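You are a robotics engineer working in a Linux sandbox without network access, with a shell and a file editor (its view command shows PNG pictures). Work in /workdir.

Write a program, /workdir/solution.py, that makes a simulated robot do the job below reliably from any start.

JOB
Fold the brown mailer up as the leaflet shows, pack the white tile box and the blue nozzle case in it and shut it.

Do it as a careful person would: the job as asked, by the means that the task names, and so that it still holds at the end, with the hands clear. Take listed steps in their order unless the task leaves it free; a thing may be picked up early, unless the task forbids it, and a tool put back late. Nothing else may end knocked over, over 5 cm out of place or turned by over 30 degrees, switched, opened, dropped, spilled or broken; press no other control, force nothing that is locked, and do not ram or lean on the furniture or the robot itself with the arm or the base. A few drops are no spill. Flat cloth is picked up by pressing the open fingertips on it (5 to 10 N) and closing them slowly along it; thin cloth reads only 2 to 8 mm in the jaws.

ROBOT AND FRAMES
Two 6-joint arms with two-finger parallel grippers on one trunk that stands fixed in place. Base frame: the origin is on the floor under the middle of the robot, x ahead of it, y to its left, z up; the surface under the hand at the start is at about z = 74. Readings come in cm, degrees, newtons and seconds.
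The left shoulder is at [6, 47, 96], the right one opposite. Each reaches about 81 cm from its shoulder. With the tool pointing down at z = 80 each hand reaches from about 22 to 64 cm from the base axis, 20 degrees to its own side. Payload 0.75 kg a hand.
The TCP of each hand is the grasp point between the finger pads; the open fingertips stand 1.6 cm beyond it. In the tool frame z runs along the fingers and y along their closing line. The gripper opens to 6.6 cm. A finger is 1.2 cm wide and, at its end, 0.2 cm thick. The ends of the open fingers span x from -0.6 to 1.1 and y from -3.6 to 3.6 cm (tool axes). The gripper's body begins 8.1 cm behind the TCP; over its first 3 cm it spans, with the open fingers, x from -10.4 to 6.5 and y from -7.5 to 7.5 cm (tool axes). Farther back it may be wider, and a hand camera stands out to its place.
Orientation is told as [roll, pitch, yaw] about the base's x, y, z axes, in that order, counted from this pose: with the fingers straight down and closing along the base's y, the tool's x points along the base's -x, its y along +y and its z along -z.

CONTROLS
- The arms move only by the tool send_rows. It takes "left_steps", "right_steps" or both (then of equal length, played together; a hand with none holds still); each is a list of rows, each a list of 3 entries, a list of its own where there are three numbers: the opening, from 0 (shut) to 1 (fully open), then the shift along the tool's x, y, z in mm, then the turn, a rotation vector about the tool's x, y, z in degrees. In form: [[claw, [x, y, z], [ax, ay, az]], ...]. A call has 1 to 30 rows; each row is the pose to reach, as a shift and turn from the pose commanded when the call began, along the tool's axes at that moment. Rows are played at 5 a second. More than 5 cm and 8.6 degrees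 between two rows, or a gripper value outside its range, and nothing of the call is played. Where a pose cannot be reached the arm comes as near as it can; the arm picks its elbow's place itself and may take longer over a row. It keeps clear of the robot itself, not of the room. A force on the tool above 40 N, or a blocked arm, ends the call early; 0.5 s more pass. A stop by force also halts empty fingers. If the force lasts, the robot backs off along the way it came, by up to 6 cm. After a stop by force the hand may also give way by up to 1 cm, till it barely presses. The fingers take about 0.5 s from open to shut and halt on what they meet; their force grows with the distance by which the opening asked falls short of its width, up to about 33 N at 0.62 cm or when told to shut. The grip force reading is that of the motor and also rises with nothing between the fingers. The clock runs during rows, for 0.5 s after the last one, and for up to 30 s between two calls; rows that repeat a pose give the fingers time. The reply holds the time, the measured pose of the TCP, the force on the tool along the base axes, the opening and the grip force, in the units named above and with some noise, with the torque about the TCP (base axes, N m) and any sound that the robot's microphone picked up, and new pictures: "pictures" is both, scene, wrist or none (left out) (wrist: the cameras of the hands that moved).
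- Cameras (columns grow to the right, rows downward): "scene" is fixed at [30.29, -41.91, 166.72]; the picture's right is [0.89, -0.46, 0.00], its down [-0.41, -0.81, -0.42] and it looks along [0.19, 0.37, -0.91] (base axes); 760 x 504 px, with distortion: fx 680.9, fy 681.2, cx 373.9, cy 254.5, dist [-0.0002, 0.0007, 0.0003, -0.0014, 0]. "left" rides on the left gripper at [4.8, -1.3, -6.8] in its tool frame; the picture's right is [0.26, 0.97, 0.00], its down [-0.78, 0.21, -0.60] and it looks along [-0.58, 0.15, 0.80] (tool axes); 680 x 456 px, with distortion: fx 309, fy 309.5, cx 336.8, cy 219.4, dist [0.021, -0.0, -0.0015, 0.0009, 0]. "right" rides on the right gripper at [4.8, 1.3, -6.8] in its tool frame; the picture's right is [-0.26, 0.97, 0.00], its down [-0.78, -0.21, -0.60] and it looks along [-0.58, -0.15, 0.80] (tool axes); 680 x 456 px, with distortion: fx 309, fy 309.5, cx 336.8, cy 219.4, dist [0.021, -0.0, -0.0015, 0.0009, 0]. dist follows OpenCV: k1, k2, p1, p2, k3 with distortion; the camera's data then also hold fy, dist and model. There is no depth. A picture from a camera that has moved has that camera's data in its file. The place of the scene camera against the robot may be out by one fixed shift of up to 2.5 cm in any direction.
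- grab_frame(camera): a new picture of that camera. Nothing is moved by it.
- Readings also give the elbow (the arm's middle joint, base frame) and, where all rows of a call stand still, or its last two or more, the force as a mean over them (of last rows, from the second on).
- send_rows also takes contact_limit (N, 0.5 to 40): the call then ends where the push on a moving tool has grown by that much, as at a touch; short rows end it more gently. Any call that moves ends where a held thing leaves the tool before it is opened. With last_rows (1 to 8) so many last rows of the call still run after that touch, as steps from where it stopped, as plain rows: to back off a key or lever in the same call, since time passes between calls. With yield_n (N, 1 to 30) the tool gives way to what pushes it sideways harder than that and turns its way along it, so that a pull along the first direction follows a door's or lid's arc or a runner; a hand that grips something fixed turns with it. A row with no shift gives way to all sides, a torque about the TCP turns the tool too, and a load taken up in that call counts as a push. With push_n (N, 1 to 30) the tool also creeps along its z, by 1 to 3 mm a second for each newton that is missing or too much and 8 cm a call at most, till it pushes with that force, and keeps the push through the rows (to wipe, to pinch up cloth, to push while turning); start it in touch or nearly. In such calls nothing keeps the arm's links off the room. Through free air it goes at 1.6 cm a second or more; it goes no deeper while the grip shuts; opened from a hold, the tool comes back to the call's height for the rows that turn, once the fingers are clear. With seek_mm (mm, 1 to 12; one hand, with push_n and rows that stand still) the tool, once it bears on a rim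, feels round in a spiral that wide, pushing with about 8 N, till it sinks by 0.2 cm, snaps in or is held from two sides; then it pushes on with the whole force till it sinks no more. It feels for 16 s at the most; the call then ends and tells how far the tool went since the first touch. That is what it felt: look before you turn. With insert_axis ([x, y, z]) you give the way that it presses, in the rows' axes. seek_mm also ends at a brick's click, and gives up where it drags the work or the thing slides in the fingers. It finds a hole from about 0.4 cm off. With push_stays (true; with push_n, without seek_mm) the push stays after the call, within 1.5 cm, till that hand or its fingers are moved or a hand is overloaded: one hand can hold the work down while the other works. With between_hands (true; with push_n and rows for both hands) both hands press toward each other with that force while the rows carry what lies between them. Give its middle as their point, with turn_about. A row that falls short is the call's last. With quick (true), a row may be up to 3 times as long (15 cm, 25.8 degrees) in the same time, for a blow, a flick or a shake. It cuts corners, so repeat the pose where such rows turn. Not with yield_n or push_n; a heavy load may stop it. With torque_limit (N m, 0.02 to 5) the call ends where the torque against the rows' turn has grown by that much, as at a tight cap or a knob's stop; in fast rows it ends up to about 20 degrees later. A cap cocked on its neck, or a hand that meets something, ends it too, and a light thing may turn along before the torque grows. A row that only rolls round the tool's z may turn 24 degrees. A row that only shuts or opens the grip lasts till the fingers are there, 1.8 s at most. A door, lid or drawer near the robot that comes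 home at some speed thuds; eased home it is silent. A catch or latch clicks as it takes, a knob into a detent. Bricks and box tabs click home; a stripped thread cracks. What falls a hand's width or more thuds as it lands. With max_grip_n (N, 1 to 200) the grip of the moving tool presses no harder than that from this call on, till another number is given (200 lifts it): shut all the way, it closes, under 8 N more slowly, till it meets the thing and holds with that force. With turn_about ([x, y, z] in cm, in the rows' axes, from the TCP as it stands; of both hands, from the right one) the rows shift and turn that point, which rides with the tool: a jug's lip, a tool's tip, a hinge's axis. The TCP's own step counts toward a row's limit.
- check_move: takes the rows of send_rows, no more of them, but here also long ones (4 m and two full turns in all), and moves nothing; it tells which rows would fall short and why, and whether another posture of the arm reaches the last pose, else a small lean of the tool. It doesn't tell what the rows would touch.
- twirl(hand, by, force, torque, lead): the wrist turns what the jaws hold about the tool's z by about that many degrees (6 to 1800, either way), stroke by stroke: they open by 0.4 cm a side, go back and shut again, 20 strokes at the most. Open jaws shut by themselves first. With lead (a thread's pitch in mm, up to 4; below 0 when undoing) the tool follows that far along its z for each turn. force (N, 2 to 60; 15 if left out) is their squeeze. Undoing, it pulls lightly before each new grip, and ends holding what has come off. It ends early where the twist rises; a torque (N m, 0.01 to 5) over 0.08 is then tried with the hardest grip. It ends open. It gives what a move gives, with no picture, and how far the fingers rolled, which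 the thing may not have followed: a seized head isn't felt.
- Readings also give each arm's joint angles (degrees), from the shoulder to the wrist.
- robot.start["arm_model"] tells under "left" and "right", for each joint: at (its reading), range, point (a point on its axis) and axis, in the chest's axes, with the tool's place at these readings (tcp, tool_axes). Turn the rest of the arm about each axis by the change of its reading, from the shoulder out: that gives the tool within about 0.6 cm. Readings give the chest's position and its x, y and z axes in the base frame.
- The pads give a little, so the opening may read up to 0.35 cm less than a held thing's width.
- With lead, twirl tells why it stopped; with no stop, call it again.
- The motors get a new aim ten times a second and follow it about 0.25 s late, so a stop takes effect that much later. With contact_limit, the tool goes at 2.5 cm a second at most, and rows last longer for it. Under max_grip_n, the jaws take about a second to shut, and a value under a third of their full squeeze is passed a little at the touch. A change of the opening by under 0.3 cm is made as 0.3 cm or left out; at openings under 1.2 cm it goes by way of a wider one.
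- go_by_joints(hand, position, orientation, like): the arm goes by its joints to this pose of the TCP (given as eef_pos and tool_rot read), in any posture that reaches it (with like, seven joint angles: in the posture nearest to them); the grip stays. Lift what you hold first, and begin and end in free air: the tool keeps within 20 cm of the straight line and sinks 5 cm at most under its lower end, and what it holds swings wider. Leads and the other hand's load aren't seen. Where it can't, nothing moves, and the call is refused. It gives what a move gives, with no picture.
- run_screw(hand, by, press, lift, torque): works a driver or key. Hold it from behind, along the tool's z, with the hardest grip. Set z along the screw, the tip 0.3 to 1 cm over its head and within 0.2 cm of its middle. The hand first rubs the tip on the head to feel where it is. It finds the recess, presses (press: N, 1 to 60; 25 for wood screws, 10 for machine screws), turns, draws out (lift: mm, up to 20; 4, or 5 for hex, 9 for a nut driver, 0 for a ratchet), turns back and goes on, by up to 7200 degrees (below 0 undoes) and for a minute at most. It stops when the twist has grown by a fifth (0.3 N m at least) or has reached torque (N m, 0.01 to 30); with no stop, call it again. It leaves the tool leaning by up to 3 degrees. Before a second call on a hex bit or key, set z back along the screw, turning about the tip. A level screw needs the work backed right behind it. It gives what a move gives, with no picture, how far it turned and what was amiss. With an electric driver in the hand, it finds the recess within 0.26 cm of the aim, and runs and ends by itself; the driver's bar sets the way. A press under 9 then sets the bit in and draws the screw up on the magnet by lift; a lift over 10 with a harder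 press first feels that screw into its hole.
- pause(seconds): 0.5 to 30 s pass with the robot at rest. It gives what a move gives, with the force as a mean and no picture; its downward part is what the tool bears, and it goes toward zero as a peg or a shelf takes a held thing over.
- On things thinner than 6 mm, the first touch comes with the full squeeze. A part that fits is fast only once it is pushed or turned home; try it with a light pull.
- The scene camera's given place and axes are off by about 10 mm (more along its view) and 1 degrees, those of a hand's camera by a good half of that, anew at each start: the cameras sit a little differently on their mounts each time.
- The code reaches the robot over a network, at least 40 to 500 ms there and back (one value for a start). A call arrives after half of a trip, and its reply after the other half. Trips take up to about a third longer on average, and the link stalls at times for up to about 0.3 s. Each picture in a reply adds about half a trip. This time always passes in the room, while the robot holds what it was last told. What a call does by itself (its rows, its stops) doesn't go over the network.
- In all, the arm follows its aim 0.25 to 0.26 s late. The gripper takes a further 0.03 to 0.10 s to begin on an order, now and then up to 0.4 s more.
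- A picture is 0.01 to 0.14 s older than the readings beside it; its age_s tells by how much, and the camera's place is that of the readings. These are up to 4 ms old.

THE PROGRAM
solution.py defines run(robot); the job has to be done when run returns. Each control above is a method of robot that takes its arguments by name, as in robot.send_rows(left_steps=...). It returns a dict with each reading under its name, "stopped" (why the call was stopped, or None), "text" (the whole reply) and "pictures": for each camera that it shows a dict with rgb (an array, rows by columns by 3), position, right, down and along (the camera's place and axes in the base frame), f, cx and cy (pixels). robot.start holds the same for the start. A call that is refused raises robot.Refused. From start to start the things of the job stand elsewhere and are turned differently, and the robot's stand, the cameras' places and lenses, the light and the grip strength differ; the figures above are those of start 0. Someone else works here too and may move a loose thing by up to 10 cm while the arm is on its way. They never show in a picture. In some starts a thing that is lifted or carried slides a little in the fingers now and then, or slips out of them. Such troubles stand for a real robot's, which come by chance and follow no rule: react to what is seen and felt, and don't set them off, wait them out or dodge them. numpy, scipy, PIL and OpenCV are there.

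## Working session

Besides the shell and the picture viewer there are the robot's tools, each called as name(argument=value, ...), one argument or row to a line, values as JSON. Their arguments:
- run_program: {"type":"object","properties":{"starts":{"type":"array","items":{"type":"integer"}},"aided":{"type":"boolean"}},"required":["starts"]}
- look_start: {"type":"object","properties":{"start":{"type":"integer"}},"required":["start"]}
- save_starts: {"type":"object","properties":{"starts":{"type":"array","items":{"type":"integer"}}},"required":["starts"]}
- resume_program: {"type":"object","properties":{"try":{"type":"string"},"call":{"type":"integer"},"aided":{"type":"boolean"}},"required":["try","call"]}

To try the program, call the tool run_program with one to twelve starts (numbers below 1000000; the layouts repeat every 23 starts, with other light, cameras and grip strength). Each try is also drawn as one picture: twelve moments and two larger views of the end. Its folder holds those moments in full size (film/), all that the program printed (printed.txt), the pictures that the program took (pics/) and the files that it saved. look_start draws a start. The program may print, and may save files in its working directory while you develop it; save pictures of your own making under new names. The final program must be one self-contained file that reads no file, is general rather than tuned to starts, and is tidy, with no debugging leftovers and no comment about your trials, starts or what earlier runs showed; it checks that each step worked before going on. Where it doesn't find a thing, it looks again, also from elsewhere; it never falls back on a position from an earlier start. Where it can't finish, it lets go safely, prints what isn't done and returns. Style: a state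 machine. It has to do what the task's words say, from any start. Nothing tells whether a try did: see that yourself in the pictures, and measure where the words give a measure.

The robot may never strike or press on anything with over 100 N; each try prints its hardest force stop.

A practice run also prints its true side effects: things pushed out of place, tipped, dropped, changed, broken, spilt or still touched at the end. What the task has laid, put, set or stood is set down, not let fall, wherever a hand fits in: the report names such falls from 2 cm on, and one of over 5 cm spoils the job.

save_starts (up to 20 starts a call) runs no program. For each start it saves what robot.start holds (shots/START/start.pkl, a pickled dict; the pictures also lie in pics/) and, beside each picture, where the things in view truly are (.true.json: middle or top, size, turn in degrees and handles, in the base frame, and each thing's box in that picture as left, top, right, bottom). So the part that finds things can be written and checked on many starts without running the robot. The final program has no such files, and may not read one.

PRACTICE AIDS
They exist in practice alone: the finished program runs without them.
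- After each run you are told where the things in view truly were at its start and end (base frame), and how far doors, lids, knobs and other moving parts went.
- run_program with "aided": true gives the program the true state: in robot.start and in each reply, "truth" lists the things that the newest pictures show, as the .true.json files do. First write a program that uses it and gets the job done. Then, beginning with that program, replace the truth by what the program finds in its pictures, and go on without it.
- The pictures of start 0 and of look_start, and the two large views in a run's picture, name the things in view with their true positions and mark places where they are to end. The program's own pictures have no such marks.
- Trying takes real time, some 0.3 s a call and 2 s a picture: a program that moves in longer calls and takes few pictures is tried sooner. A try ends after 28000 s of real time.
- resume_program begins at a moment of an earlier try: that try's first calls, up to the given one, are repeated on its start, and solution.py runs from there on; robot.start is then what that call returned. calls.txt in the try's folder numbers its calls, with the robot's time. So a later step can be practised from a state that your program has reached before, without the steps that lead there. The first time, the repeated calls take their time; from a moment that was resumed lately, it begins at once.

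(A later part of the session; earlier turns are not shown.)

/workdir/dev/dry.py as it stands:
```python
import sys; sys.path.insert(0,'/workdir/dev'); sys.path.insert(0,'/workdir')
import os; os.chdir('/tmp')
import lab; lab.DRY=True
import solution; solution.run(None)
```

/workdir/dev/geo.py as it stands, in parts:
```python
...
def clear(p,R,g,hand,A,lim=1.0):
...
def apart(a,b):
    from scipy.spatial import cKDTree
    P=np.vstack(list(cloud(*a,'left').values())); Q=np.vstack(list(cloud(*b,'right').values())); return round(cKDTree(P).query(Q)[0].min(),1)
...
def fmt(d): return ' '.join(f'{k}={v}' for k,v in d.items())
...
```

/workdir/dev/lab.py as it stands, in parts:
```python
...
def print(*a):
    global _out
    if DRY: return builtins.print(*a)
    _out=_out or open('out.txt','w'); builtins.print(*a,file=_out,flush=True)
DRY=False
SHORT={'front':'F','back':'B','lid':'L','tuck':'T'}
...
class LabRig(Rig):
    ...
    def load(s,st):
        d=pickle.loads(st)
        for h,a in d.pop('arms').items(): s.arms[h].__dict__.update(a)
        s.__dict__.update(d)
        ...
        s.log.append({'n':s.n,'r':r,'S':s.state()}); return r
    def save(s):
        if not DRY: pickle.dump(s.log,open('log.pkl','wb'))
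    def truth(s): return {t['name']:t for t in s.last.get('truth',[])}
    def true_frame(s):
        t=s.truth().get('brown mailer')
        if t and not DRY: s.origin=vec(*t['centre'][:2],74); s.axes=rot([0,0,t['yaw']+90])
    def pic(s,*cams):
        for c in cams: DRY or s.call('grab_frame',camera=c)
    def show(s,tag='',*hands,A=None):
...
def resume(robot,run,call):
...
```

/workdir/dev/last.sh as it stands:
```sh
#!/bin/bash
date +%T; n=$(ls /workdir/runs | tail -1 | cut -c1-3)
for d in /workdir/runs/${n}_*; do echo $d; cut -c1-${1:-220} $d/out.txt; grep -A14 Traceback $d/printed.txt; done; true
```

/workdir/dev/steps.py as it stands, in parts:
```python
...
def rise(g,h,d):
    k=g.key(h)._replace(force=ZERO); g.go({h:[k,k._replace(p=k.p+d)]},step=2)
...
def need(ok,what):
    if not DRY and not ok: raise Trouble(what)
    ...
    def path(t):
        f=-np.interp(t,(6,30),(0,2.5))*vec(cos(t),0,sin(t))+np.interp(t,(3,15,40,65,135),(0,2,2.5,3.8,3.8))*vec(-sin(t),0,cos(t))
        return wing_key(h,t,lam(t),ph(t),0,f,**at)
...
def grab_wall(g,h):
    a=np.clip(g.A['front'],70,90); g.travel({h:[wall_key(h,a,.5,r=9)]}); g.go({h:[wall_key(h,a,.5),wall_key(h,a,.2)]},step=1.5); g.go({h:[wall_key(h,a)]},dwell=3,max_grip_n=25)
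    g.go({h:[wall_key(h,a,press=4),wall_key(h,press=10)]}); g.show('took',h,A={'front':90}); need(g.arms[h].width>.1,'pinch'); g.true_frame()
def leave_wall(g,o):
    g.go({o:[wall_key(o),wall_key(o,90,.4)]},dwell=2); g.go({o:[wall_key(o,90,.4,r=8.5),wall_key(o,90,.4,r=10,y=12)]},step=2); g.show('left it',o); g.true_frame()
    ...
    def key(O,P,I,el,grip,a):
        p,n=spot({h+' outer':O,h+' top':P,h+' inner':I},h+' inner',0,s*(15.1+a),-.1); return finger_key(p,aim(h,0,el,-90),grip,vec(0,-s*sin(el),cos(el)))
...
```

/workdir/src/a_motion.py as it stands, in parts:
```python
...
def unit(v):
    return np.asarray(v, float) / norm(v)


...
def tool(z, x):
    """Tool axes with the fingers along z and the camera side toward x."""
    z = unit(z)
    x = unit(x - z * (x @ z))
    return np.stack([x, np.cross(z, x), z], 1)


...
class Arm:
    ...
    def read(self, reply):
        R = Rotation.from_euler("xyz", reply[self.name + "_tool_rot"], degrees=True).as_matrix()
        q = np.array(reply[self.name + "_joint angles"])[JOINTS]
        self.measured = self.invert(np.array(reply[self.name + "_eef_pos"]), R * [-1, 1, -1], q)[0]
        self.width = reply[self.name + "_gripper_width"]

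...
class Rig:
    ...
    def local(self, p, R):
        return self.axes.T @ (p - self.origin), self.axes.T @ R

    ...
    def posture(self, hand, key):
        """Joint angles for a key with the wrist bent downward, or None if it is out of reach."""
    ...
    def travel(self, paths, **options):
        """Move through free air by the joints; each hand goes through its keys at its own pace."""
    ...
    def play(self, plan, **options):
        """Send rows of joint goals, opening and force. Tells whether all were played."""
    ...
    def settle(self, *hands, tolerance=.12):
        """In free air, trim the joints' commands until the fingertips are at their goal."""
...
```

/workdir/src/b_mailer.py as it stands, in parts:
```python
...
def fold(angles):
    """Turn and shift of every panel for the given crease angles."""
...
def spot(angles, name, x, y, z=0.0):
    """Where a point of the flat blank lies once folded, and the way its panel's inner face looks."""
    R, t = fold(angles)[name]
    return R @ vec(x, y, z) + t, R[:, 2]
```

```bash
cd /workdir; dev/last.sh 200
```

```text
12:38:57
/workdir/runs/040_start11
#76 wing t=169.9 |l[12.   8.   6.3] d[ 0.2 -0.1  0.1] F[-6  3  4] w0.2 |box[35.9, -1.3] -1 lO=90 lP=81 lI=98 lFE=89? lBE=89 F=91 B=56 L=-45 lW=22
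#78 push 60.6 1 t=172.8 |l[10.9  7.9  7. ] d[-0.4 -0.2 -0.1] F[12 -5 -9] w0.2 |r[-4.9 -5.1  4. ] d[-0.2 -0.3  0.1] F[ 3 10 10] w0.2 |box[35.5, -1.7] 1 t1 lO=90 lP=81 lI=98 lFE=89? lBE=89 F=89 B=59 L=-
#79 push 70 2 t=174.6 |l[9.9 8.  7.4] d[-0.5 -0.  -0.2] F[12 -4 -8] w0.2 |r[-4.8 -5.1  4. ] d[-0.2 -0.3  0.1] F[ 1  9 11] w0.2 |box[35.4, -1.7] 2 lO=90 lP=81 lI=98 lFE=89? lBE=89 F=89 B=68 L=-48 lW=22
#80 push 76 2.5 t=176.1 |l[9.2 8.  7.6] d[-0.5 -0.1 -0.1] F[11 -4 -6] w0.2 |r[-4.8 -5.1  4. ] d[-0.2 -0.3  0.1] F[-2  4 11] w0.2 |box[35.4, -1.7] 2 lO=90 lP=81 lI=98 lFE=89? lBE=89 F=89 B=74 L=-54 lW=
#81 push 82 3 t=177.6 |l[8.8 8.2 7.7] d[-0.3  0.1 -0.1] F[13 -4 -6] w0.2 |r[-4.9 -5.2  4. ] d[-0.2 -0.4  0.1] F[-4  2 11] w0.2 |box[35.3, -1.7] 3 lO=90 lP=81 lI=98 lFE=89? lBE=89 F=90 B=75 L=-54 lW=22
#82 push 88 3.5 t=179.1 |l[8.3 8.4 7.8] d[-0.1  0.4 -0.1] F[14 -2 -6] w0.2 |r[-4.9 -5.2  4. ] d[-0.3 -0.4  0.1] F[-1  7 12] w0.23 |box[35.1, -1.6] 4 t1 lO=90 lP=81 lI=98 lFE=89? lBE=89 F=90 B=75 L=-53
#83 push 92 4 t=180.6 |l[8.1 8.6 7.8] d[ 0.   0.6 -0.1] F[12 -2 -5] w0.2 |r[-4.9 -5.2  4. ] d[-0.3 -0.4  0.1] F[-4  5 13] w0.23 |box[35.0, -1.6] 5 lO=90 lP=80 lI=100 lFE=89? lBE=90 F=91 B=76 L=-53 lW=
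#84 push 92 6 t=182.2 |l[6.9 8.  8. ] d[-1.1 -0.   0. ] F[12 -2  0] w0.2 |r[-4.5 -5.5  4. ] d[ 0.2 -0.7  0.2] F[-7  2 14] w0.23 |box[35.4, -1.9] 4 lO=90 lP=78 lI=101 lFE=89? lBE=89 F=91 B=91 L=-68 lW=
#86 pushed t=186.7 |l[ 5.3 13.3 10.5] d[ 0.1 -0.2  0.3] F[ 7 -5 -9] w2.69 |box[35.6, -2.1] 3 lO=90 lP=78 lI=101 lFE=89? lBE=89 F=89 B=88 L=-42 lW=17
#91 took t=199.4 |l[-4.6  4.9  3.7] d[ 0.   0.1 -0.1] F[-4  4 12] w0.2 |box[35.6, -2.1] 3 lO=90 lP=78 lI=101 lFE=89? lBE=89 F=89 B=88 L=-42? lW=17
#93 left it t=204.1 |r[ -4.5 -12.1  10.5] d[ 0.2 -0.1  0.4] F[ 8  7 -5] w2.61 |box[35.5, -2.1] 3 lO=90 lP=78 lI=101 lFE=89? lBE=89 F=89 B=88 L=-42? lW=17?
#95 ear0 t=209.1 |r[  6.9 -10.6   3.5] d[0.  0.3 0.2] F[-8 -4  5] w0.0 |box[35.5, -2.1] 3 lO=90 lP=78 lI=101 lFE=89? lBE=89 F=89 B=88 L=-42? lW=17?
#96 ear t=212.9 |r[ 2.4 -6.1  3.9] d[0.1 0.4 0.4] F[-6 -5  4] w0.0 |box[35.5, -2.1] 2 lO=90 lP=78 lI=101 lFE=89? lBE=89 rBE=142 F=89 B=90 L=-42 lW=17?
#97 ear off t=215.0 |r[  3.1 -13.    5.7] d[-0.   0.2  0.1] F[  8   5 -10] w0.0 |box[35.5, -2.1] 2 lO=90 lP=78 lI=101 lFE=89? lBE=89 rBE=73 F=89 B=90 L=-42? lW=17?
#99 ear0 t=218.5 |r[ -6.1 -10.7   3.9] d[-0.1  0.2  0.1] F[1 1 4] w0.0 |box[35.5, -2.1] 2 lO=90 lP=78 lI=101 lFE=89? lBE=89 rBE=73 F=89 B=90 L=-42? lW=17
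#100 ear t=223.4 |r[-2.6 -5.3  3.7] d[ 0.3 -0.1 -0.1] F[ 7  6 -1] w0.0 |box[35.7, -1.9] 4 lO=90 lP=78 lI=101 rFE=167 lFE=89? lBE=89 rBE=73 F=89 B=90 L=-42 lW=17?
#101 ear off t=225.3 |r[-1.3 -6.5  8.5] d[0.1 0.1 0.1] F[ 1  0 -6] w0.0 |box[35.7, -2.0] 3 lO=90 lP=78 lI=101 rFE=87 lFE=89? lBE=89 rBE=73 F=89 B=90 L=-42 lW=17?
#104 tilt t=230.8 |l[-4.4  5.7  4.3] d[ 0.2  0.3 -0. ] F[  6 -10  -7] w0.2 |r[  0.6 -22.8   0.7] d[0.1 0.2 0. ] F[-5 -1  5] w0.0 |box[35.7, -1.7] 3 t8 lO=90 lP=78 lI=101 rFE=87 lFE=89? lBE=89 rBE=73? 
#106 under t=234.9 |l[-4.5  5.4  3.7] d[ 0.3  0.6 -0.2] F[ 6 -8  8] w0.2 |r[  0.6 -18.9   1. ] d[0.2 0.3 0.3] F[-5 -3  5] w0.0 |box[35.8, -1.5] 4 t2 lO=90 rO=12 lP=78 rP=7 lI=101 rI=6 rFE=87 lFE=89? l
#107 roll (25, 15, 0) t=237.8 |r[  0.6 -17.1   5.5] d[0.1 0.1 0.3] F[ 0 -1 -9] w0.0 |box[35.8, -0.9] 5 t2 lO=90 rO=27 lP=78 rP=12 lI=101 rI=11 rFE=87 lFE=89? lBE=89 rBE=75 F=88 B=87 L=-42? lW=17?
#108 roll (55, 18, 0) t=240.5 |r[  0.6 -13.1   8.7] d[0.1 0.  0.1] F[ 1 -1 -8] w0.0 |box[35.8, -0.8] 5 t2 lO=90 rO=54 lP=78 rP=10 lI=101 rI=6 rFE=87 lFE=89? lBE=89 rBE=84 F=88 B=87 L=-42? lW=17?
#109 roll (90, 20, 5) t=243.5 |r[ 0.6 -7.2  9.4] d[0.2 0.1 0.2] F[-5 -5  4] w0.0 |box[35.8, -0.8] 5 lO=90 rO=90 lP=78 rP=8 lI=101 rI=5 rFE=90 lFE=89? lBE=89 rBE=90 F=89 B=88 L=-42? lW=17?
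#110 roll (90, 20, 5) t=245.5 |r[ 0.5 -9.3  7.3] d[ 0.1 -0.   0. ] F[1 2 4] w5.58 |box[35.8, -0.8] 5 lO=90 rO=90 lP=78 rP=8 lI=101 rI=5 rFE=90 lFE=89? lBE=89 rBE=90 F=89 B=88 L=-42? lW=17?
#111 roll (90, 50, 10) t=247.5 |r[ 0.9 -8.   6.5] d[0.4 0.  0.3] F[-2 -6  6] w5.85 |box[35.8, -0.8] 5 lO=90 rO=90 lP=78 rP=33 lI=101 rI=12 rFE=90 lFE=89? lBE=89 rBE=90 F=90 B=88 L=-42? lW=17?
#112 roll (90, 85, 10) t=249.5 |r[ 0.9 -7.1  5.1] d[0.4 0.1 0.3] F[-6 -6  5] w5.58 |box[35.8, -0.8] 5 lO=90 rO=90 lP=78 rP=74 lI=101 rI=11 rFE=90 lFE=89? lBE=89 rBE=90 F=90 B=88 L=-42? lW=17?
#113 roll (90, 90, 40) t=251.2 |r[ 0.7 -6.7  3.9] d[0.3 0.3 0.6] F[-6 -6  5] w4.64 |box[35.8, -0.8] 5 lO=90 rO=90 lP=78 rP=100 lI=101 rI=18 rFE=90 lFE=89? lBE=89 rBE=90 F=90 B=88 L=-42? lW=17?
#114 roll (90, 80, 80) t=252.7 |r[ 0.6 -6.9  3.3] d[0.1 0.6 0.6] F[-7 -6  4] w2.65 |box[35.8, -0.9] 4 lO=90 rO=90 lP=78 rP=100 lI=101 rI=50 rFE=90 lFE=89? lBE=89 rBE=90 F=90 B=88 L=-42? lW=17?
#115 el 88 t=254.8 |r[ 0.4 -7.2  3.4] d[-0.1  0.7  0.5] F[-7 -5  3] w1.79 |box[35.7, -1.1] 3 lO=90 rO=90 lP=78 rP=99 lI=101 rI=60 rFE=89 lFE=89? lBE=89 rBE=89 F=90 B=88 L=-42? lW=17?
#116 el 80 t=256.5 |r[ 0.5 -7.5  3.5] d[0.  0.1 0.6] F[1 0 0] w1.25 |box[35.7, -1.1] 3 lO=90 rO=89 lP=78 rP=74 lI=101 rI=99 rFE=89 lFE=89? lBE=89 rBE=89 F=90 B=88 L=-42? lW=17?
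#117 el 72 t=258.3 |r[ 0.5 -7.4  3.6] d[0.  0.2 0.7] F[5 4 3] w1.44 |box[35.7, -1.1] 3 lO=90 rO=90 lP=78 rP=57 lI=101 rI=114 rFE=89 lFE=89? lBE=89 rBE=89 F=90 B=88 L=-42? lW=17?
#118 el 84 t=260.8 |r[ 0.6 -7.6  3.4] d[0.1 0.  0.5] F[-11 -12   8] w0.97 |box[35.8, -1.0] 3 lO=90 rO=90 lP=78 rP=70 lI=101 rI=107 rFE=89 lFE=89? lBE=89 rBE=89 F=90 B=88 L=-42? lW=17?
#119 el 93 t=262.8 |r[ 0.5 -7.7  3.4] d[0.1 0.2 0.5] F[-9 -9  4] w0.86 |box[35.8, -1.1] 3 lO=90 rO=90 lP=78 rP=76 lI=101 rI=104 rFE=90 lFE=89? lBE=89 rBE=90 F=89 B=88 L=-42? lW=17?
#120 el 88 t=264.3 |r[ 0.5 -8.   2.8] d[ 0.1 -0.1 -0.1] F[11 11 -6] w1.91 |box[35.8, -1.1] 3 lO=90 rO=90 lP=78 rP=77 lI=101 rI=102 rFE=89 lFE=89? lBE=89 rBE=89 F=89 B=88 L=-42? lW=17?
#121 el 78 t=266.2 |r[ 0.5 -7.7  2.8] d[ 0.  -0.1 -0.1] F[10  9 -6] w2.22 |box[35.8, -1.1] 3 lO=90 rO=90 lP=78 rP=77 lI=101 rI=102 rFE=89 lFE=89? lBE=89 rBE=89 F=89 B=88 L=-42? lW=17?
#122 el 78 t=268.0 |r[ 0.4 -7.6  2.9] d[-0.  0.  0.] F[ 3  4 -1] w1.21 |box[35.8, -1.1] 3 lO=90 rO=90 lP=78 rP=79 lI=101 rI=101 rFE=89 lFE=89? lBE=89 rBE=89 F=89 B=88 L=-42? lW=17?
  !! 123 ['heard: click']
#123 el 84 t=270.0 |r[ 0.4 -7.7  2.9] d[-0.  -0.1 -0. ] F[-10 -10   0] w0.94 |box[35.9, -1.2] 3 lO=90 rO=90 lP=78 rP=83 lI=101 rI=98 rFE=89 lFE=89? lBE=89 rBE=89 F=89 B=89 L=-42? lW=17?
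#124 el 93 t=271.9 |r[ 0.4 -7.7  2.9] d[-0.   0.2 -0. ] F[ -9 -10   0] w0.86 |box[35.9, -1.1] 3 t1 lO=90 rO=90 lP=78 rP=88 lI=101 rI=92 rFE=90 lFE=89? lBE=89 rBE=90 F=90 B=89 L=-42? lW=17?
#126 up t=275.2 |r[ 0.6 -8.1  8.9] d[ 0.1 -0.1  0. ] F[ 2  1 -8] w2.96 |box[35.9, -1.2] 3 lO=90 rO=90 lP=78 rP=87 lI=101 rI=92 rFE=89 lFE=89? lBE=89 rBE=89 F=90 B=89 L=-42? lW=17?
```

```bash
cd /workdir; cat > /tmp/t.py <<'E'
import sys; sys.path.insert(0,'/workdir/dev')
import lab; lab.DRY=True
from steps import *
g=resume(None,'040_start11',126)
print(g.arms['left'].limits.tolist())
def tuck_key(h,L,T,cam,tilt=0):
    Q,t=fold({'back':90,'lid':L,'tuck':T})['tuck']; s=SIDE[h]
    return Key(Q@vec(22.2,s*4.9,.14)+t,tool(-s*Q[:,1]*cos(tilt)-Q[:,0]*sin(tilt),cam*Q[:,0]),0)
for h in('left',):
  for cam in(1,-1):
    print(h,cam)
    for L,T in((-44,0),(-44,45),(-44,95),(0,95),(25,70),(48,70),(48,95)):
        k=tuck_key(h,L,T,cam); q=g.posture(h,k)
        A={'B':90,'F':90,'L':L,'T':T,'lW':92,'rW':92,**{s+n:90 for s in'lr' for n in('O','P','I','FE','BE')}}
        print(L,T,k.p.round(1),q if q is None else q.round(),geo.fmt({a:b for a,b in geo.clear(*k[:3],h,A,.8).items() if a[-1]!='T'}))
E
python3 /tmp/t.py; python3 - <<'E'
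import json,glob
d=json.load(open(glob.glob('/workdir/shots/11/pics/*scene.true.json')[0]))
for t in (d if isinstance(d,list) else d.get('things',d)):
    if 'mailer ' not in t['name'] or 'inside' in t['name']: print(t)
E
```

```text
[[-175.0, 175.0], [-104.0, 70.0], [2.0, 178.0], [-175.0, 175.0], [-105.0, 126.0], [-175.0, 175.0]]
left 1
-44 0 [12.6  4.9 14.5] [ 26.  48.  91. 117.  71.  78.] 
-44 45 [10.8  4.9 15.2] [ 27.  45.  96. 119.  71.  31.] 
-44 95 [ 8.9  4.9 14.3] [ 28.  45. 100. 121.  72. -22.] f+/lW=0.1
0 95 [ 2.1  4.9 15. ] [ 34.  38. 114. 128.  73. -75.] f+/lW=0.1
25 70 [-1.6  4.9 14.1] [ 38.  38. 120. 133.  75. -80.] f+/lW=0.6
48 70 [-4.2  4.9 11.1] [  41.   42.  123.  138.   79. -109.] f+/lW=0.6
48 95 [-3.5  4.9 10.2] [  40.   44.  121.  137.   80. -134.] f+/lW=0.1
left -1
-44 0 [12.6  4.9 14.5] [  26.   48.   91.  117.   71. -102.] 
-44 45 [10.8  4.9 15.2] [  27.   45.   96.  119.   71. -149.] 
-44 95 [ 8.9  4.9 14.3] [ 28.  45. 100. 121.  72. 158.] f-/lW=-0.7
0 95 [ 2.1  4.9 15. ] [ 34.  38. 114. 128.  73. 105.] f-/lW=-0.7
25 70 [-1.6  4.9 14.1] [ 38.  38. 120. 133.  75. 100.] f-/lW=0.4
48 70 [-4.2  4.9 11.1] [ 41.  42. 123. 138.  79.  71.] f-/lW=0.4
48 95 [-3.5  4.9 10.2] [ 40.  44. 121. 137.  80.  46.] f-/lW=-0.7 mount/table=0.5
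{'name': 'brown mailer', 'centre': [32.0, 5.1, 74.1], 'size': [16.6, 9.3, 0.3], 'yaw': -94.0, 'tilt': 0, 'foot_top_z': [74.0, 74.3], 'box': [302, 199, 409, 305]}
{'name': 'white tile box', 'centre': [40.5, 28.8, 74.8], 'size': [7.0, 4.5, 1.7], 'yaw': -66.0, 'tilt': 0, 'foot_top_z': [74.0, 75.7], 'box': [267, 108, 314, 146]}
{'name': 'brown mailer inside', 'top': [32.4, 5.1, 74.3], 'size': [12.2, 6.6], 'yaw': -94.0}
{'name': 'blue nozzle case', 'centre': [42.2, -24.0, 74.9], 'size': [6.0, 4.0, 1.8], 'yaw': -121.0, 'tilt': 0, 'foot_top_z': [74.0, 75.8]}
```

```bash
cd /workdir; cat >> dev/steps.py <<'E'
def seat(g,h):
    s=SIDE[h]; R=aim(h,0,86,180); k=lambda z,f=ZERO: Key(vec(0,s*7.85,z)-.45*R[:,0],R,0,f)
    g.travel({h:[k(12)]}); g.go({h:[k(7.2)]},step=2); g.settle(h); g.go({h:[k(6.35),k(6.35,-14*EZ)]},dwell=1); g.show('seat',h); rise(g,h,5*EZ); g.show('seated',h)
def away(g,*hands):
    g.travel({h:[Key(vec(0,20*SIDE[h],19),aim(h,0,70,-90),1)] for h in hands})
def pack(g,h,name,y):
    t=g.truth().get(name) if not DRY else None; t=t or dict(centre=[42,24*SIDE[h],74.8],yaw=-66)
    p=g.axes.T@(vec(*t['centre'][:2],74)-g.origin); a=t['yaw']-np.degrees(np.arctan2(g.axes[1,0],g.axes[0,0])); a=(a+90+40*SIDE[h])%180-90-40*SIDE[h]
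    R0=rot([0,-10,0])@tool(-EZ,-EX); k=lambda p,a,z,grip,f=ZERO: Key(p*[1,1,0]+z*EZ-.45*(rot([0,0,a])@R0)[:,0],rot([0,0,a])@R0,grip,f)
    g.travel({h:[k(p,a,14,1),k(p,a,4,1)]}); g.settle(h); g.go({h:[k(p,a,.4,1)]},step=1); g.go({h:[k(p,a,.4,0)]},dwell=2,max_grip_n=12); g.show('grasp',h)
    g.go({h:[k(p,a,10,0)]},step=2); q=vec(.4,y,0); g.travel({h:[k(q,0,10,0)]}); g.settle(h); g.show('over',h); g.go({h:[k(q,0,2,0)]},step=1.5); g.go({h:[k(q,0,.65,0)]},step=.5,dwell=1); g.show('down',h)
    w=(g.arms[h].width+.7)/6.6 if not DRY else .8; g.go({h:[k(q,0,.65,w)]},dwell=2); g.go({h:[k(q,0,12,w)]},step=2); away(g,h); g.pic('scene'); g.show('packed',h); print(g.truth().get(name)); g.true_frame()
def lid_frame(g,L=None):
    return fold({'back':g.A['back'],'lid':g.A['lid'] if L is None else L})['lid']
def fold_wing(g,h):
    s=SIDE[h]; Q,t=lid_frame(g); R=tool(-s*Q[:,1],-Q[:,0])
    def k(y,front,rear): return Key(Q@vec(15.9,s*y,(front+rear)/2)+t-.45*R[:,0],R,(front-rear)/6.6)
    arc=lambda a,rear,r=3.6: k(7.2+r*cos(a),r*sin(a)+.3,rear)
    g.travel({h:[k(17,-1.2,-1.2)._replace(p=k(17,-1.2,-1.2).p+5*EZ),k(14,-1.2,-1.2)]}); g.go({h:[k(10.4,-1.2,-1.2)]},step=1.5); g.show('behind',h)
    g.go({h:[k(10.3,1.5,-1.1),k(9.3,3.4,-1.1),k(8.2,3.9,-1.1)]},max_grip_n=20); g.show('wing 70',h,A={h+' wing':65})
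    g.go({h:[arc(95,-1),arc(115,-.5),arc(135,-.1),arc(155,0)]}); g.show('wing 155',h,A={h+' wing':150})
    g.go({h:[k(3.6,.28,.28)]},dwell=2); g.show('wing flat',h,A={h+' wing':175})
    g.go({h:[arc(150,-.5),arc(120,-.9),arc(90,-1),k(12,3.9,-1)]},step=1.2); g.show('wing out',h,A={h+' wing':93}); g.go({h:[k(16,3.9,-1)._replace(p=k(16,3.9,-1).p+4*EZ)]},step=3)
def tuck_key(h,B,L,T,grip=0,force=ZERO,x=22.1,y=5):
    Q,t=fold({'back':B,'lid':L,'tuck':T})['tuck']; s=SIDE[h]; R=tool(-s*Q[:,1],Q[:,0])
    return Key(Q@vec(x,s*y,.14)+t-.45*R[:,0],R,grip,force)
def fold_tuck(g,h):
    B,L=g.A['back'],g.A['lid']
    g.travel({h:[tuck_key(h,B,L,0,.5,y=12)]}); g.go({h:[tuck_key(h,B,L,0,.5),tuck_key(h,B,L,0,.2)]},step=1.5); g.go({h:[tuck_key(h,B,L,0)]},dwell=2,max_grip_n=25); g.show('tuck',h); need(g.arms[h].width>.1,'tuck')
    g.go({h:[tuck_key(h,B,-40,T) for T in(20,40,60,85)]},dwell=1); g.show('tuck 85',h,A={'tuck':85,'lid':-40})
def carry(g,h):
    for L,T,F in((-20,85,2),(0,85,3),(15,75,3),(28,68,2.5),(38,68,2),(48,75,2)):
        g.go({h:[tuck_key(h,90,L,T,0,-F*EZ)]}); g.show(f'carry {L} {T}',h,A={'lid':L,'tuck':T})
    g.true_frame()
def shut(g,h):
    o=OTHER[h]; s=SIDE[h]; RA=aim(o,20,60,180); RB=aim(h,-22,25,180)
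    def A(L,off=0,F=0):
        p,n=spot({'back':90,'lid':L},'lid',17.4,-2*s,-off); return Key(p,RA,0,-F*unit(EZ-n))
    def B(L,T,off=0,F=0,y=4.8):
        p,n=spot({'back':90,'lid':L,'tuck':T},'tuck',22.9,y*s,-.2-off); return Key(p,RB,0,F*n)
    g.travel({o:[A(48,6)]}); g.go({o:[A(48,1.5)]},step=2); g.go({o:[A(48,0,1.5)]},dwell=1); g.show('on lid',o,h)
    g.go({h:[tuck_key(h,90,48,60),tuck_key(h,90,48,45),tuck_key(h,90,48,45,.25)]},dwell=1); g.go({h:[tuck_key(h,90,48,45,.25,y=11)]},step=1.5); g.show('let go',o,h,A={'tuck':42}); g.true_frame()
    g.travel({h:[B(48,35,1.5,y=11)]}); g.go({h:[B(48,35,1.5)]},step=1.5)
    g.go({h:[B(48,45),B(48,70,F=1.2),B(48,95,F=2.5),B(48,116,F=3)],o:[A(48,0,1.5)]},dwell=1); g.show('tuck in',o,h,A={'tuck':116}); g.pic('scene')
    g.go({h:[B(56,116,F=3),B(64,112,F=2.5)],o:[A(56,0,2),A(64,0,2)]},step=.4,dwell=1); g.show('entered',o,h,A={'lid':64,'tuck':110})
    g.go({h:[B(64,108),B(64,108,1.2),B(64,108,1.2,y=12)._replace(p=B(64,108,1.2,y=12).p+2*EZ)],o:[A(64,0,3)]},step=1); g.show('B off',o,h); g.true_frame()
    g.go({o:[A(72,0,3),A(80,0,4),A(90,0,5)]},step=.5,dwell=1); g.show('home',o,A={'lid':90,'tuck':90}); g.go({o:[A(91,0,9)]},dwell=2); g.show('pressed',o)
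    rise(g,o,6*EZ); away(g,h,o); g.pic('scene'); g.show('end')
E
cat > solution.py <<'E'
import sys; sys.path.insert(0,'/workdir/dev')
from steps import *
def run(robot):
    g=resume(robot,'040_start11',126); g.true_frame()
    try: body(g)
    except Trouble as e: print('TROUBLE',e); g.pic('scene')
    finally: g.save()
def body(g):
    leave_wall(g,'left'); away(g,'right'); seat(g,'left'); away(g,'left'); g.pic('scene')
    pack(g,'left','white tile box',2.5); pack(g,'right','blue nozzle case',-2.9)
    grab_wall(g,'left'); fold_wing(g,'right'); leave_wall(g,'left'); grab_wall(g,'right'); fold_wing(g,'left'); fold_tuck(g,'left'); leave_wall(g,'right'); away(g,'right')
    carry(g,'left'); shut(g,'left')
E
python3 dev/dry.py 2>&1 | cut -c1-230
```

```text
left it t=4 apart=9.5 | l [-4.6 12.  10.1] q[ 49  16 112  24  37 126] 
seat t=11 apart=19.6 | l [-0.   8.3  6.3] q[ 51  35  85   6  56 142] tip+/lO=0.1 tip+/lP=-0.1 tip+/lI=-0.5 tip-/lO=0.1 tip-/lP=-0.1 tip-/lI=-0.5
seated t=13 apart=19.2 | l [-0.   8.3 11.3] q[ 51  30  83   6  63 142] 
grasp t=22 apart=34.1 | l [ 7.6 24.4  0.5] q[ 29  30 109  15  32 -47] 
over t=27 apart=11.6 | l [ 0.8  2.5 10.1] q[59 41 67 -6 68 64] 
down t=30 apart=13.5 | l [0.8 2.5 0.7] q[59 49 70 -7 56 66] 
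packed t=36 apart=32.4 | l [-0. 20. 19.] q[ 35   3 111  23  54  27] 
{'name': 'white tile box', 'centre': [40.5, 28.8, 74.8], 'size': [7.0, 4.5, 1.7], 'yaw': -66.0, 'tilt': 0, 'foot_top_z': [74.0, 75.7]}
grasp t=43 apart=31.6 | r [  4.7 -22.7   0.5] q[ 29  33 104  14  41 -98] 
over t=49 apart=12.0 | r [ 0.8 -2.9 10.1] q[ 58  36  76 -10  61  58] 
down t=52 apart=13.9 | r [ 0.8 -2.9  0.7] q[ 58  45  79 -11  49  60] 
packed t=58 apart=32.4 | r [ -0. -20.  19.] q[ 31   4 110  21  56  16] 
{'name': 'blue nozzle case', 'centre': [42.6, -24.3, 74.9], 'size': [6.0, 4.0, 1.8], 'yaw': -123.0, 'tilt': 0, 'foot_top_z': [74.0, 75.8]}
took t=66 apart=19.5 | l [-4.6  4.8  3.8] q[ 55  32  99  23  32 132] tip+/F=-0.1 tip-/F=-0.1 f+/F=-0.1 f+/lP=0.4 f+/lI=0.4 f-/F=-0.1 f-/lP=0.4 f-/lI=0.3
behind t=71 apart=16.6 | r [  9.5 -10.4   9.4] q[  20   53   96  104   80 -110] f+/rW=0.4
wing 70 t=74 apart=12.0 | r [ 7.6 -8.2 11.2] q[  23   49  100  108   78 -111] tip+/rW=-0.4 f+/rW=0.1
wing 155 t=76 apart=10.1 | r [ 8.  -3.9 10.9] q[  28   52   95  112   75 -109] tip+/rW=-0.3 tip-/L=-0.0 f+/rW=0.4 f-/L=-0.0 f-/rW=0.0
wing flat t=78 apart=10.6 | r [ 8.4 -3.6 10.4] q[  29   53   93  112   74 -108] tip+/L=0.0 tip+/rW=-0.3 tip-/L=-0.3 tip-/rW=-0.1 f+/L=0.0 f+/rW=-0.2 f-/L=-0.3 f-/rW=-0.3
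wing out t=80 apart=15.2 | r [  7.6 -12.   11.2] q[  18   48  103  103   81 -112] 
left it t=85 apart=25.9 | l [-4.6 12.  10.1] q[ 49  16 112  24  37 126] 
took t=97 apart=11.8 | r [-4.6 -4.8  3.8] q[ 53  30 104  23  31 119] tip+/F=-0.1 tip-/F=-0.1 f+/F=-0.1 f+/rP=0.4 f+/rI=0.4 f-/F=-0.1 f-/rP=0.5 f-/rI=0.4
behind t=106 apart=16.6 | l [ 9.5 10.4  9.4] q[  21   51  102  117   79 -115] 
wing 70 t=108 apart=12.0 | l [ 7.6  8.2 11.2] q[  25   47  105  120   77 -115] tip-/lW=-0.4 f-/lW=0.1
wing 155 t=111 apart=10.1 | l [ 8.   3.9 10.9] q[  30   50   98  124   73 -112] tip+/L=-0.0 tip-/lW=-0.3 f+/L=-0.0 f+/lW=0.0 f-/lW=0.4
wing flat t=112 apart=10.6 | l [ 8.4  3.6 10.4] q[  30   51   97  124   73 -112] tip+/L=-0.3 tip+/lW=-0.1 tip-/L=0.0 tip-/lW=-0.3 f+/L=-0.3 f+/lW=-0.3 f-/L=0.0 f-/lW=-0.2
wing out t=115 apart=15.2 | l [ 7.6 12.  11.2] q[  20   46  110  116   80 -117] 
tuck t=125 apart=13.4 | l [12.2  5.  14.2] q[ 26  48  92 118  71  76] tip+/T=-0.1 tip-/T=-0.1 f+/T=-0.1 f-/T=-0.1
tuck 85 t=129 apart=11.4 | l [ 9.2  5.  14.4] q[ 28  45  99 121  72 -15] tip+/T=-0.1 tip-/T=-0.1 f+/T=-0.1 f+/lW=0.1 f-/T=-0.1
left it t=133 apart=17.8 | r [ -4.6 -12.   10.1] q[ 46  15 115  23  37 114] 
carry -20 85 t=138 apart=22.6 | l [ 5.9  5.  15.5] q[ 30  40 107 124  72 -39] tip+/T=-0.1 tip-/T=-0.2 f+/T=-0.1 f+/lW=0.1 f-/T=-0.2
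carry 0 85 t=140 apart=22.2 | l [ 2.7  5.  15.4] q[ 33  38 113 128  73 -64] tip+/T=-0.1 tip-/T=-0.2 f+/T=-0.1 f+/lW=0.1 f-/T=-0.2
carry 15 75 t=142 apart=22.2 | l [ 0.4  5.  14.9] q[ 36  37 117 130  74 -72] tip+/T=-0.1 tip-/T=-0.2 f+/T=-0.1 f+/lW=0.3 f-/T=-0.2
carry 28 68 t=143 apart=22.5 | l [-1.5  5.  13.9] q[ 38  38 120 133  76 -81] tip+/T=-0.1 tip-/T=-0.2 f+/T=-0.1 f+/lW=0.5 f-/T=-0.2
carry 38 68 t=145 apart=22.9 | l [-2.7  5.  12.8] q[ 39  39 122 135  77 -94] tip+/T=-0.1 tip-/T=-0.2 f+/T=-0.1 f+/lW=0.4 f-/T=-0.2
carry 48 75 t=146 apart=23.5 | l [-3.6  5.  11.2] q[  40   42  122  137   79 -114] tip+/T=-0.1 tip-/T=-0.2 f+/T=-0.1 f+/lW=0.3 f-/T=-0.2
on lid t=152 apart=6.8 | r [-0.2 -2.  10.8] q[46 33 86 35 52 91] tip+/L=-0.2 tip-/L=-0.3 f-/L=0.3 | l [-3.6  5.  11.2] q[  40   42  122  137   79 -114] tip+/T=-0.1 tip-/T=-0.2 f+/T=-0.1 f+/lW=0.3 f-/T=-0.2
let go t=156 apart=12.6 | r [-0.2 -2.  10.8] q[46 33 86 35 52 91] tip+/L=-0.2 tip-/L=-0.3 f-/L=0.3 | l [-4.  11.  12.1] q[ 32  38 131 129  84 -87] 
tuck in t=164 apart=6.2 | r [-0.2 -2.  10.8] q[46 33 86 35 52 91] tip+/L=-0.2 tip-/L=-0.3 f-/L=0.3 | l [-3.2  4.8  9.3] q[ 54  27 129 170  41   4] tip+/T=0.3 tip-/T=0.1 f-/T=0.2 f-/lW=0.6
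entered t=167 apart=6.3 | r [-1.3 -2.   9.3] q[47 33 89 36 49 90] tip+/L=-0.2 tip-/L=-0.3 f-/L=0.5 | l [-4.   4.8  7. ] q[ 55  31 129 172  45   2] tip+/T=0.1 tip-/T=-0.1 f-/L=0.5 f-/T=-0.0 f-/lP=0.6
B off t=170 apart=13.3 | r [-1.3 -2.   9.3] q[47 33 89 36 49 90] tip+/L=-0.2 tip-/L=-0.3 f-/L=0.5 | l [-5.4 12.   9.2] q[ 49  22 144 166  51   2] 
home t=172 apart=13.5 | r [-2.  -2.   6.4] q[47 35 92 38 45 87] tip+/L=-0.2 tip-/L=-0.2
pressed t=174 apart=13.5 | r [-2.  -2.   6.3] q[47 35 92 39 45 86] tip+/L=-0.3 tip-/L=-0.3
end t=180 apart=32.4
```

```bash
cd /workdir; sed -i 's/RB=aim(h,-22,25,180)/RB=aim(h,-12,25,180)/; s/22.9,y\*s,-.2-off/22.9,y*s,-.35-off/' dev/steps.py; python3 dev/dry.py 2>&1 | grep -E "tuck in|entered|Trou|TROU|Error" | cut -c1-230
```

```text
tuck in t=165 apart=6.3 | r [-0.2 -2.  10.8] q[46 33 86 35 52 91] tip+/L=-0.2 tip-/L=-0.3 f-/L=0.3 | l [-3.4  4.8  9.3] q[ 48  28 127 148  43  14] tip+/T=0.4 tip-/T=0.1 f-/L=0.6 f-/T=0.1 f-/lW=0.3
entered t=167 apart=6.3 | r [-1.3 -2.   9.3] q[47 33 89 36 49 90] tip+/L=-0.2 tip-/L=-0.3 f-/L=0.5 | l [-4.1  4.8  7. ] q[ 49  32 127 152  46  10] tip+/T=0.3 tip-/T=-0.0 f-/L=0.3 f-/T=-0.1 f-/lW=0.4 f-/lP=0.6
```

resume_program(
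  try="040_start11",
  call=126,
  aided=true,
)

```text
start 11: the program ran to its end; ended at 372 s after 50 calls; force stops 0; side effects: none; picture: runs/041_start11/film.png
truly, at the start (base frame, cm): brown mailer middle [32.0, 5.1, 74.1], turned -94.0 degrees; white tile box middle [40.5, 28.8, 74.8], turned -66.0 degrees; brown mailer inside top [32.4, 5.1, 74.3], turned -94.0 degrees; blue nozzle case middle [42.2, -24.0, 74.9], turned -121.0 degrees; brown mailer right inner wall middle [30.8, -13.0, 74.1], turned to -0.0 degrees (shut 90.0, open 0.0); brown mailer right wall top middle [31.0, -9.7, 74.1], turned to -0.0 degrees (shut 90.0, open 0.0); brown mailer left inner wall middle [33.2, 23.1, 74.1], turned to -0.0 degrees (shut 90.0, open 0.0); brown mailer right outer wall middle [31.2, -6.3, 74.1], turned to -0.0 degrees (shut 90.0, open 0.0); brown mailer right back ear middle [38.9, -5.4, 74.1], turned to 0.0 degrees (shut 90.0, open 0.0); brown mailer left wall top middle [33.0, 19.8, 74.1], turned to -0.0 degrees (shut 90.0, open 0.0); brown mailer left back ear middle [40.2, 14.6, 74.1], turned to 0.0 degrees (shut 90.0, open 0.0); brown mailer left outer wall middle [32.8, 16.5, 74.1], turned to -0.0 degrees (shut 90.0, open 0.0); brown mailer right front ear middle [23.8, -4.4, 74.1], turned to -0.0 degrees (shut 90.0, open 0.0); brown mailer left lid wing middle [47.8, 13.5, 74.1], turned to 0.0 degrees (shut 90.0, open 0.0); brown mailer right lid wing middle [46.5, -5.3, 74.1], turned to 0.0 degrees (shut 90.0, open 0.0); brown mailer back wall middle [39.7, 4.6, 74.1], turned to -0.0 degrees (shut 90.0, open 0.0)
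truly, at the end (base frame, cm): brown mailer middle [33.0, -10.4, 77.8], turned -136.0 degrees; white tile box middle [36.1, 1.3, 74.8], turned 4.0 degrees; brown mailer inside top [33.2, -10.7, 77.6], turned -136.0 degrees; blue nozzle case middle [41.7, -30.9, 74.9], turned -96.0 degrees; brown mailer left inner wall middle [40.2, -6.9, 79.7], turned to 90.9 degrees (shut 90.0, open 0.0); brown mailer left outer wall middle [40.7, -6.4, 79.6], turned to 89.5 degrees (shut 90.0, open 0.0); brown mailer front wall middle [32.7, -10.1, 83.4], turned to 89.2 degrees (shut 90.0, open 0.0); brown mailer left back ear middle [41.5, -7.7, 77.4], turned to 89.4 degrees (shut 90.0, open 0.0); brown mailer left wall top middle [42.2, -8.4, 81.5], turned to 88.4 degrees (shut 90.0, open 0.0); brown mailer back wall middle [36.6, -14.2, 75.9], turned to 89.0 degrees (shut 90.0, open 0.0); brown mailer right front ear middle [27.7, -16.5, 81.7], turned to 89.4 degrees (shut 90.0, open 0.0); brown mailer right lid wing middle [34.6, -25.7, 77.0], turned to -1.4 degrees (shut 90.0, open 0.0); brown mailer right inner wall middle [29.2, -17.5, 79.7], turned to 85.3 degrees (shut 90.0, open 0.0); brown mailer right wall top middle [30.6, -19.5, 81.4], turned to 94.0 degrees (shut 90.0, open 0.0); brown mailer right outer wall middle [28.6, -18.0, 79.6], turned to 89.5 degrees (shut 90.0, open 0.0); brown mailer left lid wing middle [48.1, -12.8, 77.7], turned to 15.6 degrees (shut 90.0, open 0.0)
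truly, parts that move: brown mailer right inner wall turns from 90 (shut) to 0 (open) degrees: -0 at the start, -0 to 114.2 on the way, 85.3 at the end; brown mailer right wall top turns from 90 (shut) to 0 (open) degrees: -0 at the start, -0 to 99.6 on the way, 94 at the end; brown mailer left inner wall turns from 90 (shut) to 0 (open) degrees: -0 at the start, -0 to 101.4 on the way, 90.9 at the end; brown mailer right outer wall turns from 90 (shut) to 0 (open) degrees: -0 at the start, -0 to 90.4 on the way, 89.5 at the end; brown mailer right back ear turns from 90 (shut) to 0 (open) degrees: 0 at the start, -1.4 to 141.7 on the way, 89.4 at the end; brown mailer left wall top turns from 90 (shut) to 0 (open) degrees: -0 at the start, -0 to 88.5 on the way, 88.4 at the end; brown mailer left back ear turns from 90 (shut) to 0 (open) degrees: 0 at the start, 0 to 89.7 on the way, 89.4 at the end; brown mailer left outer wall turns from 90 (shut) to 0 (open) degrees: -0 at the start, -0 to 89.7 on the way, 89.5 at the end
```

```bash
cd /workdir; dev/last.sh 400 | sed -E 's/ [lr](O|I|FE|BE)=[0-9-]+\??//g' | cut -c1-190
```

```text
12:56:29
/workdir/runs/041_start11
#128 left it t=279.7 |l[-4.3 12.1 10.2] d[0.3 0.1 0. ] F[ 8 -9 -3] w2.69 |box[35.9, -1.1] 3 lP=78 rP=87 F=90? B=89 L=-42 lW=17?
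#135 seat t=290.8 |l[-0.1  8.4  6.3] d[-0.1  0.1  0. ] F[-7  5 21] w0.0 |box[35.9, -1.1] 3 t1 lP=88 rP=87 F=90 B=89 L=-42 lW=17
#136 seated t=292.9 |l[ 0.   8.3 11.4] d[ 0.  -0.   0.1] F[ 1 -1 -7] w0.0 |box[35.9, -1.1] 3 lP=88 rP=87 F=90 B=89 L=-42 lW=17
#144 grasp t=309.1 |l[ 6.1 29.2  0.5] d[-0.2 -0.  -0. ] F[ 3 -1  4] w4.45 |box[35.9, -1.1] 3 lP=88 rP=87 F=90? B=89? L=-42 lW=17
#149 over t=317.9 |l[ 0.9  2.5 10.1] d[ 0.1  0.  -0. ] F[ 1  1 -6] w4.45 |box[32.5, -12.6] -3 lP=88 rP=87 F=90 B=90 L=-43 lW=18
#151 down t=321.8 |l[0.8 2.4 0.6] d[-0.  -0.1 -0.1] F[-1  3  3] w4.45 |box[32.7, -12.6] -4 lP=88 rP=87 F=90 B=90 L=-43 lW=16
#155 packed t=328.0 |l[ 0.1 19.8 19.5] d[ 0.1 -0.2  0.5] F[ 9 -6  1] w6.59 |box[32.7, -12.7] -4 lP=88 rP=87 F=90 B=90 L=-43 lW=16
{'name': 'white tile box', 'centre': [36.1, 1.3, 74.8], 'size': [7.0, 4.5, 1.7], 'yaw': 4.0, 'tilt': 0, 'foot_top_z': [74.0, 75.7]}
#161 grasp t=343.0 |r[ 12.2 -10.5   1.5] d[ 1.3 -0.   1. ] F[ 1 -4 14] w0.04 |box[34.5, -11.6] -13 t76 lP=88 rP=87 F=90 B=90 L=-21 lW=16
#165 over t=350.1 |r[ 0.9 -2.9 10. ] d[ 0.1 -0.  -0. ] F[1 2 4] w0.04 |box[31.9, -8.2] -27 t61 lP=88 rP=87 F=90 B=90 L=-40 lW=16?
#167 down t=354.5 |r[ 1.9 -2.5  2.7] d[1.1 0.4 1.9] F[-4 -7 37] w0.0 |box[31.2, -8.1] -35 t53 lP=88 rP=95 F=90 B=84 L=-42 lW=16?
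  !! 168 ["right hand out of reach, approached as far as the arm can: row 1 (row 1: the arm can't take that pose from this posture; short by 0.0 cm and 3.0 degrees)"]
#171 packed t=360.9 |r[ -1.3 -20.7  16.3] d[-1.3 -0.7 -2.7] F[ 7  3 -3] w6.59 |box[30.9, -8.4] -45 t59 lP=88? rP=94 F=89 B=89 L=-43 lW=16?
{'name': 'blue nozzle case', 'centre': [41.7, -30.7, 74.9], 'size': [6.0, 4.0, 1.8], 'yaw': -96.0, 'tilt': 0, 'foot_top_z': [74.0, 75.8]}
#175 took t=370.9 |l[-5.2  5.8  2.1] d[-0.6  1.  -1.8] F[-15   2   2] w0.0 |box[33.0, -10.4] -46 t53 lP=88 rP=94 F=89 B=89 L=-43? lW=16?
TROUBLE pinch
```

```bash
cd /workdir; python3 - <<'E'
s=open('dev/steps.py').read()
s=s.replace("g.go({h:[k(p,a,10,0)]},step=2); q=vec(.4,y,0); g.travel({h:[k(q,0,10,0)]}); g.settle(h)","q=vec(.4,y,0); g.go({h:[k(p,a,14,0),k(vec(0,16*SIDE[h],0),0,14,0),k(q,0,12,0),k(q,0,8,0)]},step=2.5); g.settle(h)")
s=s.replace("g.travel({h:[k(p,a,14,1),k(p,a,4,1)]}); g.settle(h)","g.travel({h:[k(p,a,14,1)]}); g.go({h:[k(p,a,4,1)]},step=2.5); g.settle(h)")
open('dev/steps.py','w').write(s)
s=open('dev/lab.py').read()
s=s.replace("    def save(s):","""    def play(s,plan,**k):
        if DRY and (sys._getframe(1).f_code.co_name=='travel'):
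            a={SHORT[k]:v for k,v in s.A.items()}; worst={}; ap=99
            for i in range(len(next(iter(plan.values())))):
                K={h:(*s.local(*s.arms[h].tip(plan[h][i][0])),plan[h][i][1]) if h in plan else s.key(h)[:3] for h in SIDE}; ap=min(ap,geo.apart(K['left'],K['right']))
                for h in plan:
                    for n,v in geo.clear(*K[h],h,a,1.0).items(): worst[h[0]+':'+n]=min(v,worst.get(h[0]+':'+n,9))
            if worst or ap<2.5: print('   PATH in',sys._getframe(2).f_code.co_name,'apart',ap,geo.fmt(worst))
        return super().play(plan,**k)
    def save(s):""")
open('dev/lab.py','w').write(s)
E
cat > solution.py <<'E'
import sys; sys.path.insert(0,'/workdir/dev')
from steps import *
def run(robot):
    g=resume(robot,'041_start11',144); g.true_frame()
    try: body(g)
    except Trouble as e: print('TROUBLE',e); g.pic('scene')
    finally: g.save()
def body(g):
    h='left'; k0=g.key(h); R0=rot([0,-10,0])@tool(-EZ,-EX); k=lambda y,z,grip=0: Key(vec(.4,y,z)-.45*R0[:,0],R0,grip)
    g.go({h:[k0._replace(p=k0.p+13*EZ),k(16,14),k(2.5,12),k(2.5,8)]},step=2.5); g.settle(h); g.go({h:[k(2.5,2)]},step=1.5); g.go({h:[k(2.5,.65)]},step=.5,dwell=1); g.show('down',h)
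    g.go({h:[k(2.5,.65,.78)]},dwell=2); g.go({h:[k(2.5,12,.78)]},step=2); away(g,h); g.pic('scene'); g.show('packed',h); g.true_frame()
    pack(g,'right','blue nozzle case',-2.9)
    grab_wall(g,'left'); fold_wing(g,'right'); leave_wall(g,'left'); grab_wall(g,'right'); fold_wing(g,'left'); fold_tuck(g,'left'); leave_wall(g,'right'); away(g,'right')
    carry(g,'left'); shut(g,'left')
E
python3 dev/dry.py 2>&1 | grep -E "PATH|Trou|TROU|Error" | cut -c1-230
```

```text
   PATH in grab_wall apart 10.3 r:tip+/rP=0.6 r:tip+/F=1.0 r:tip+/rI=0.8
```

resume_program(
  try="041_start11",
  call=144,
  aided=true,
)

```text
start 11: the program ran to its end; ended at 498 s after 78 calls; force stops 0; side effects: none; picture: runs/042_start11/film.png
truly, at the start (base frame, cm): brown mailer middle [32.0, 5.1, 74.1], turned -94.0 degrees; white tile box middle [40.5, 28.8, 74.8], turned -66.0 degrees; brown mailer inside top [32.4, 5.1, 74.3], turned -94.0 degrees; blue nozzle case middle [42.2, -24.0, 74.9], turned -121.0 degrees; brown mailer right inner wall middle [30.8, -13.0, 74.1], turned to -0.0 degrees (shut 90.0, open 0.0); brown mailer right wall top middle [31.0, -9.7, 74.1], turned to -0.0 degrees (shut 90.0, open 0.0); brown mailer left inner wall middle [33.2, 23.1, 74.1], turned to -0.0 degrees (shut 90.0, open 0.0); brown mailer right outer wall middle [31.2, -6.3, 74.1], turned to -0.0 degrees (shut 90.0, open 0.0); brown mailer right back ear middle [38.9, -5.4, 74.1], turned to 0.0 degrees (shut 90.0, open 0.0); brown mailer left wall top middle [33.0, 19.8, 74.1], turned to -0.0 degrees (shut 90.0, open 0.0); brown mailer left back ear middle [40.2, 14.6, 74.1], turned to 0.0 degrees (shut 90.0, open 0.0); brown mailer left outer wall middle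 [32.8, 16.5, 74.1], turned to -0.0 degrees (shut 90.0, open 0.0); brown mailer right front ear middle [23.8, -4.4, 74.1], turned to -0.0 degrees (shut 90.0, open 0.0); brown mailer left lid wing middle [47.8, 13.5, 74.1], turned to 0.0 degrees (shut 90.0, open 0.0); brown mailer right lid wing middle [46.5, -5.3, 74.1], turned to 0.0 degrees (shut 90.0, open 0.0); brown mailer back wall middle [39.7, 4.6, 74.1], turned to -0.0 degrees (shut 90.0, open 0.0)
truly, at the end (base frame, cm): brown mailer middle [37.6, -2.9, 74.2], turned -122.0 degrees; white tile box middle [39.1, -0.5, 75.2], turned -32.0 degrees; brown mailer inside top [37.9, -3.1, 74.3], turned -122.0 degrees; blue nozzle case middle [41.9, -30.6, 74.9], turned -121.0 degrees; brown mailer right lid wing middle [33.9, -11.6, 83.5], turned to -7.8 degrees (shut 90.0, open 0.0); brown mailer right wall top middle [33.4, -9.7, 80.2], turned to 95.0 degrees (shut 90.0, open 0.0); brown mailer left wall top middle [41.8, 3.9, 80.3], turned to 88.4 degrees (shut 90.0, open 0.0); brown mailer left outer wall middle [42.0, 4.2, 77.2], turned to 89.5 degrees (shut 90.0, open 0.0); brown mailer right outer wall middle [33.2, -10.0, 77.2], turned to 89.6 degrees (shut 90.0, open 0.0); brown mailer left front ear middle [39.6, 5.3, 77.0], turned to 89.4 degrees (shut 90.0, open 0.0); brown mailer left inner wall middle [41.6, 3.6, 77.3], turned to 90.9 degrees (shut 90.0, open 0.0); brown mailer right inner wall middle [33.6, -9.4, 77.2], turned to 84.4 degrees (shut 90.0, open 0.0); brown mailer tuck flap middle [33.5, -0.4, 86.6], turned to 35.4 degrees (shut 90.0, open 0.0); brown mailer lid middle [38.6, -3.5, 83.3], turned to 46.5 degrees (shut 90.0, open 0.0); brown mailer back wall middle [41.5, -5.3, 77.2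], turned to 91.1 degrees (shut 90.0, open 0.0); brown mailer front wall middle [33.6, -0.5, 77.2], turned to 90.2 degrees (shut 90.0, open 0.0)
truly, parts that move: brown mailer right inner wall turns from 90 (shut) to 0 (open) degrees: -0 at the start, -0 to 92.1 on the way, 84.4 at the end; brown mailer right wall top turns from 90 (shut) to 0 (open) degrees: -0 at the start, -0 to 95 on the way, 95 at the end; brown mailer left inner wall turns from 90 (shut) to 0 (open) degrees: -0 at the start, -0 to 101.4 on the way, 90.9 at the end; brown mailer right outer wall turns from 90 (shut) to 0 (open) degrees: -0 at the start, -0 to 89.6 on the way, 89.6 at the end; brown mailer right back ear turns from 90 (shut) to 0 (open) degrees: 0 at the start, 0 to 0 on the way, 0 at the end; brown mailer left wall top turns from 90 (shut) to 0 (open) degrees: -0 at the start, -0 to 88.5 on the way, 88.4 at the end; brown mailer left back ear turns from 90 (shut) to 0 (open) degrees: 0 at the start, 0 to 0 on the way, 0 at the end; brown mailer left outer wall turns from 90 (shut) to 0 (open) degrees: -0 at the start, -0 to 89.7 on the way, 89.5 at the end
```

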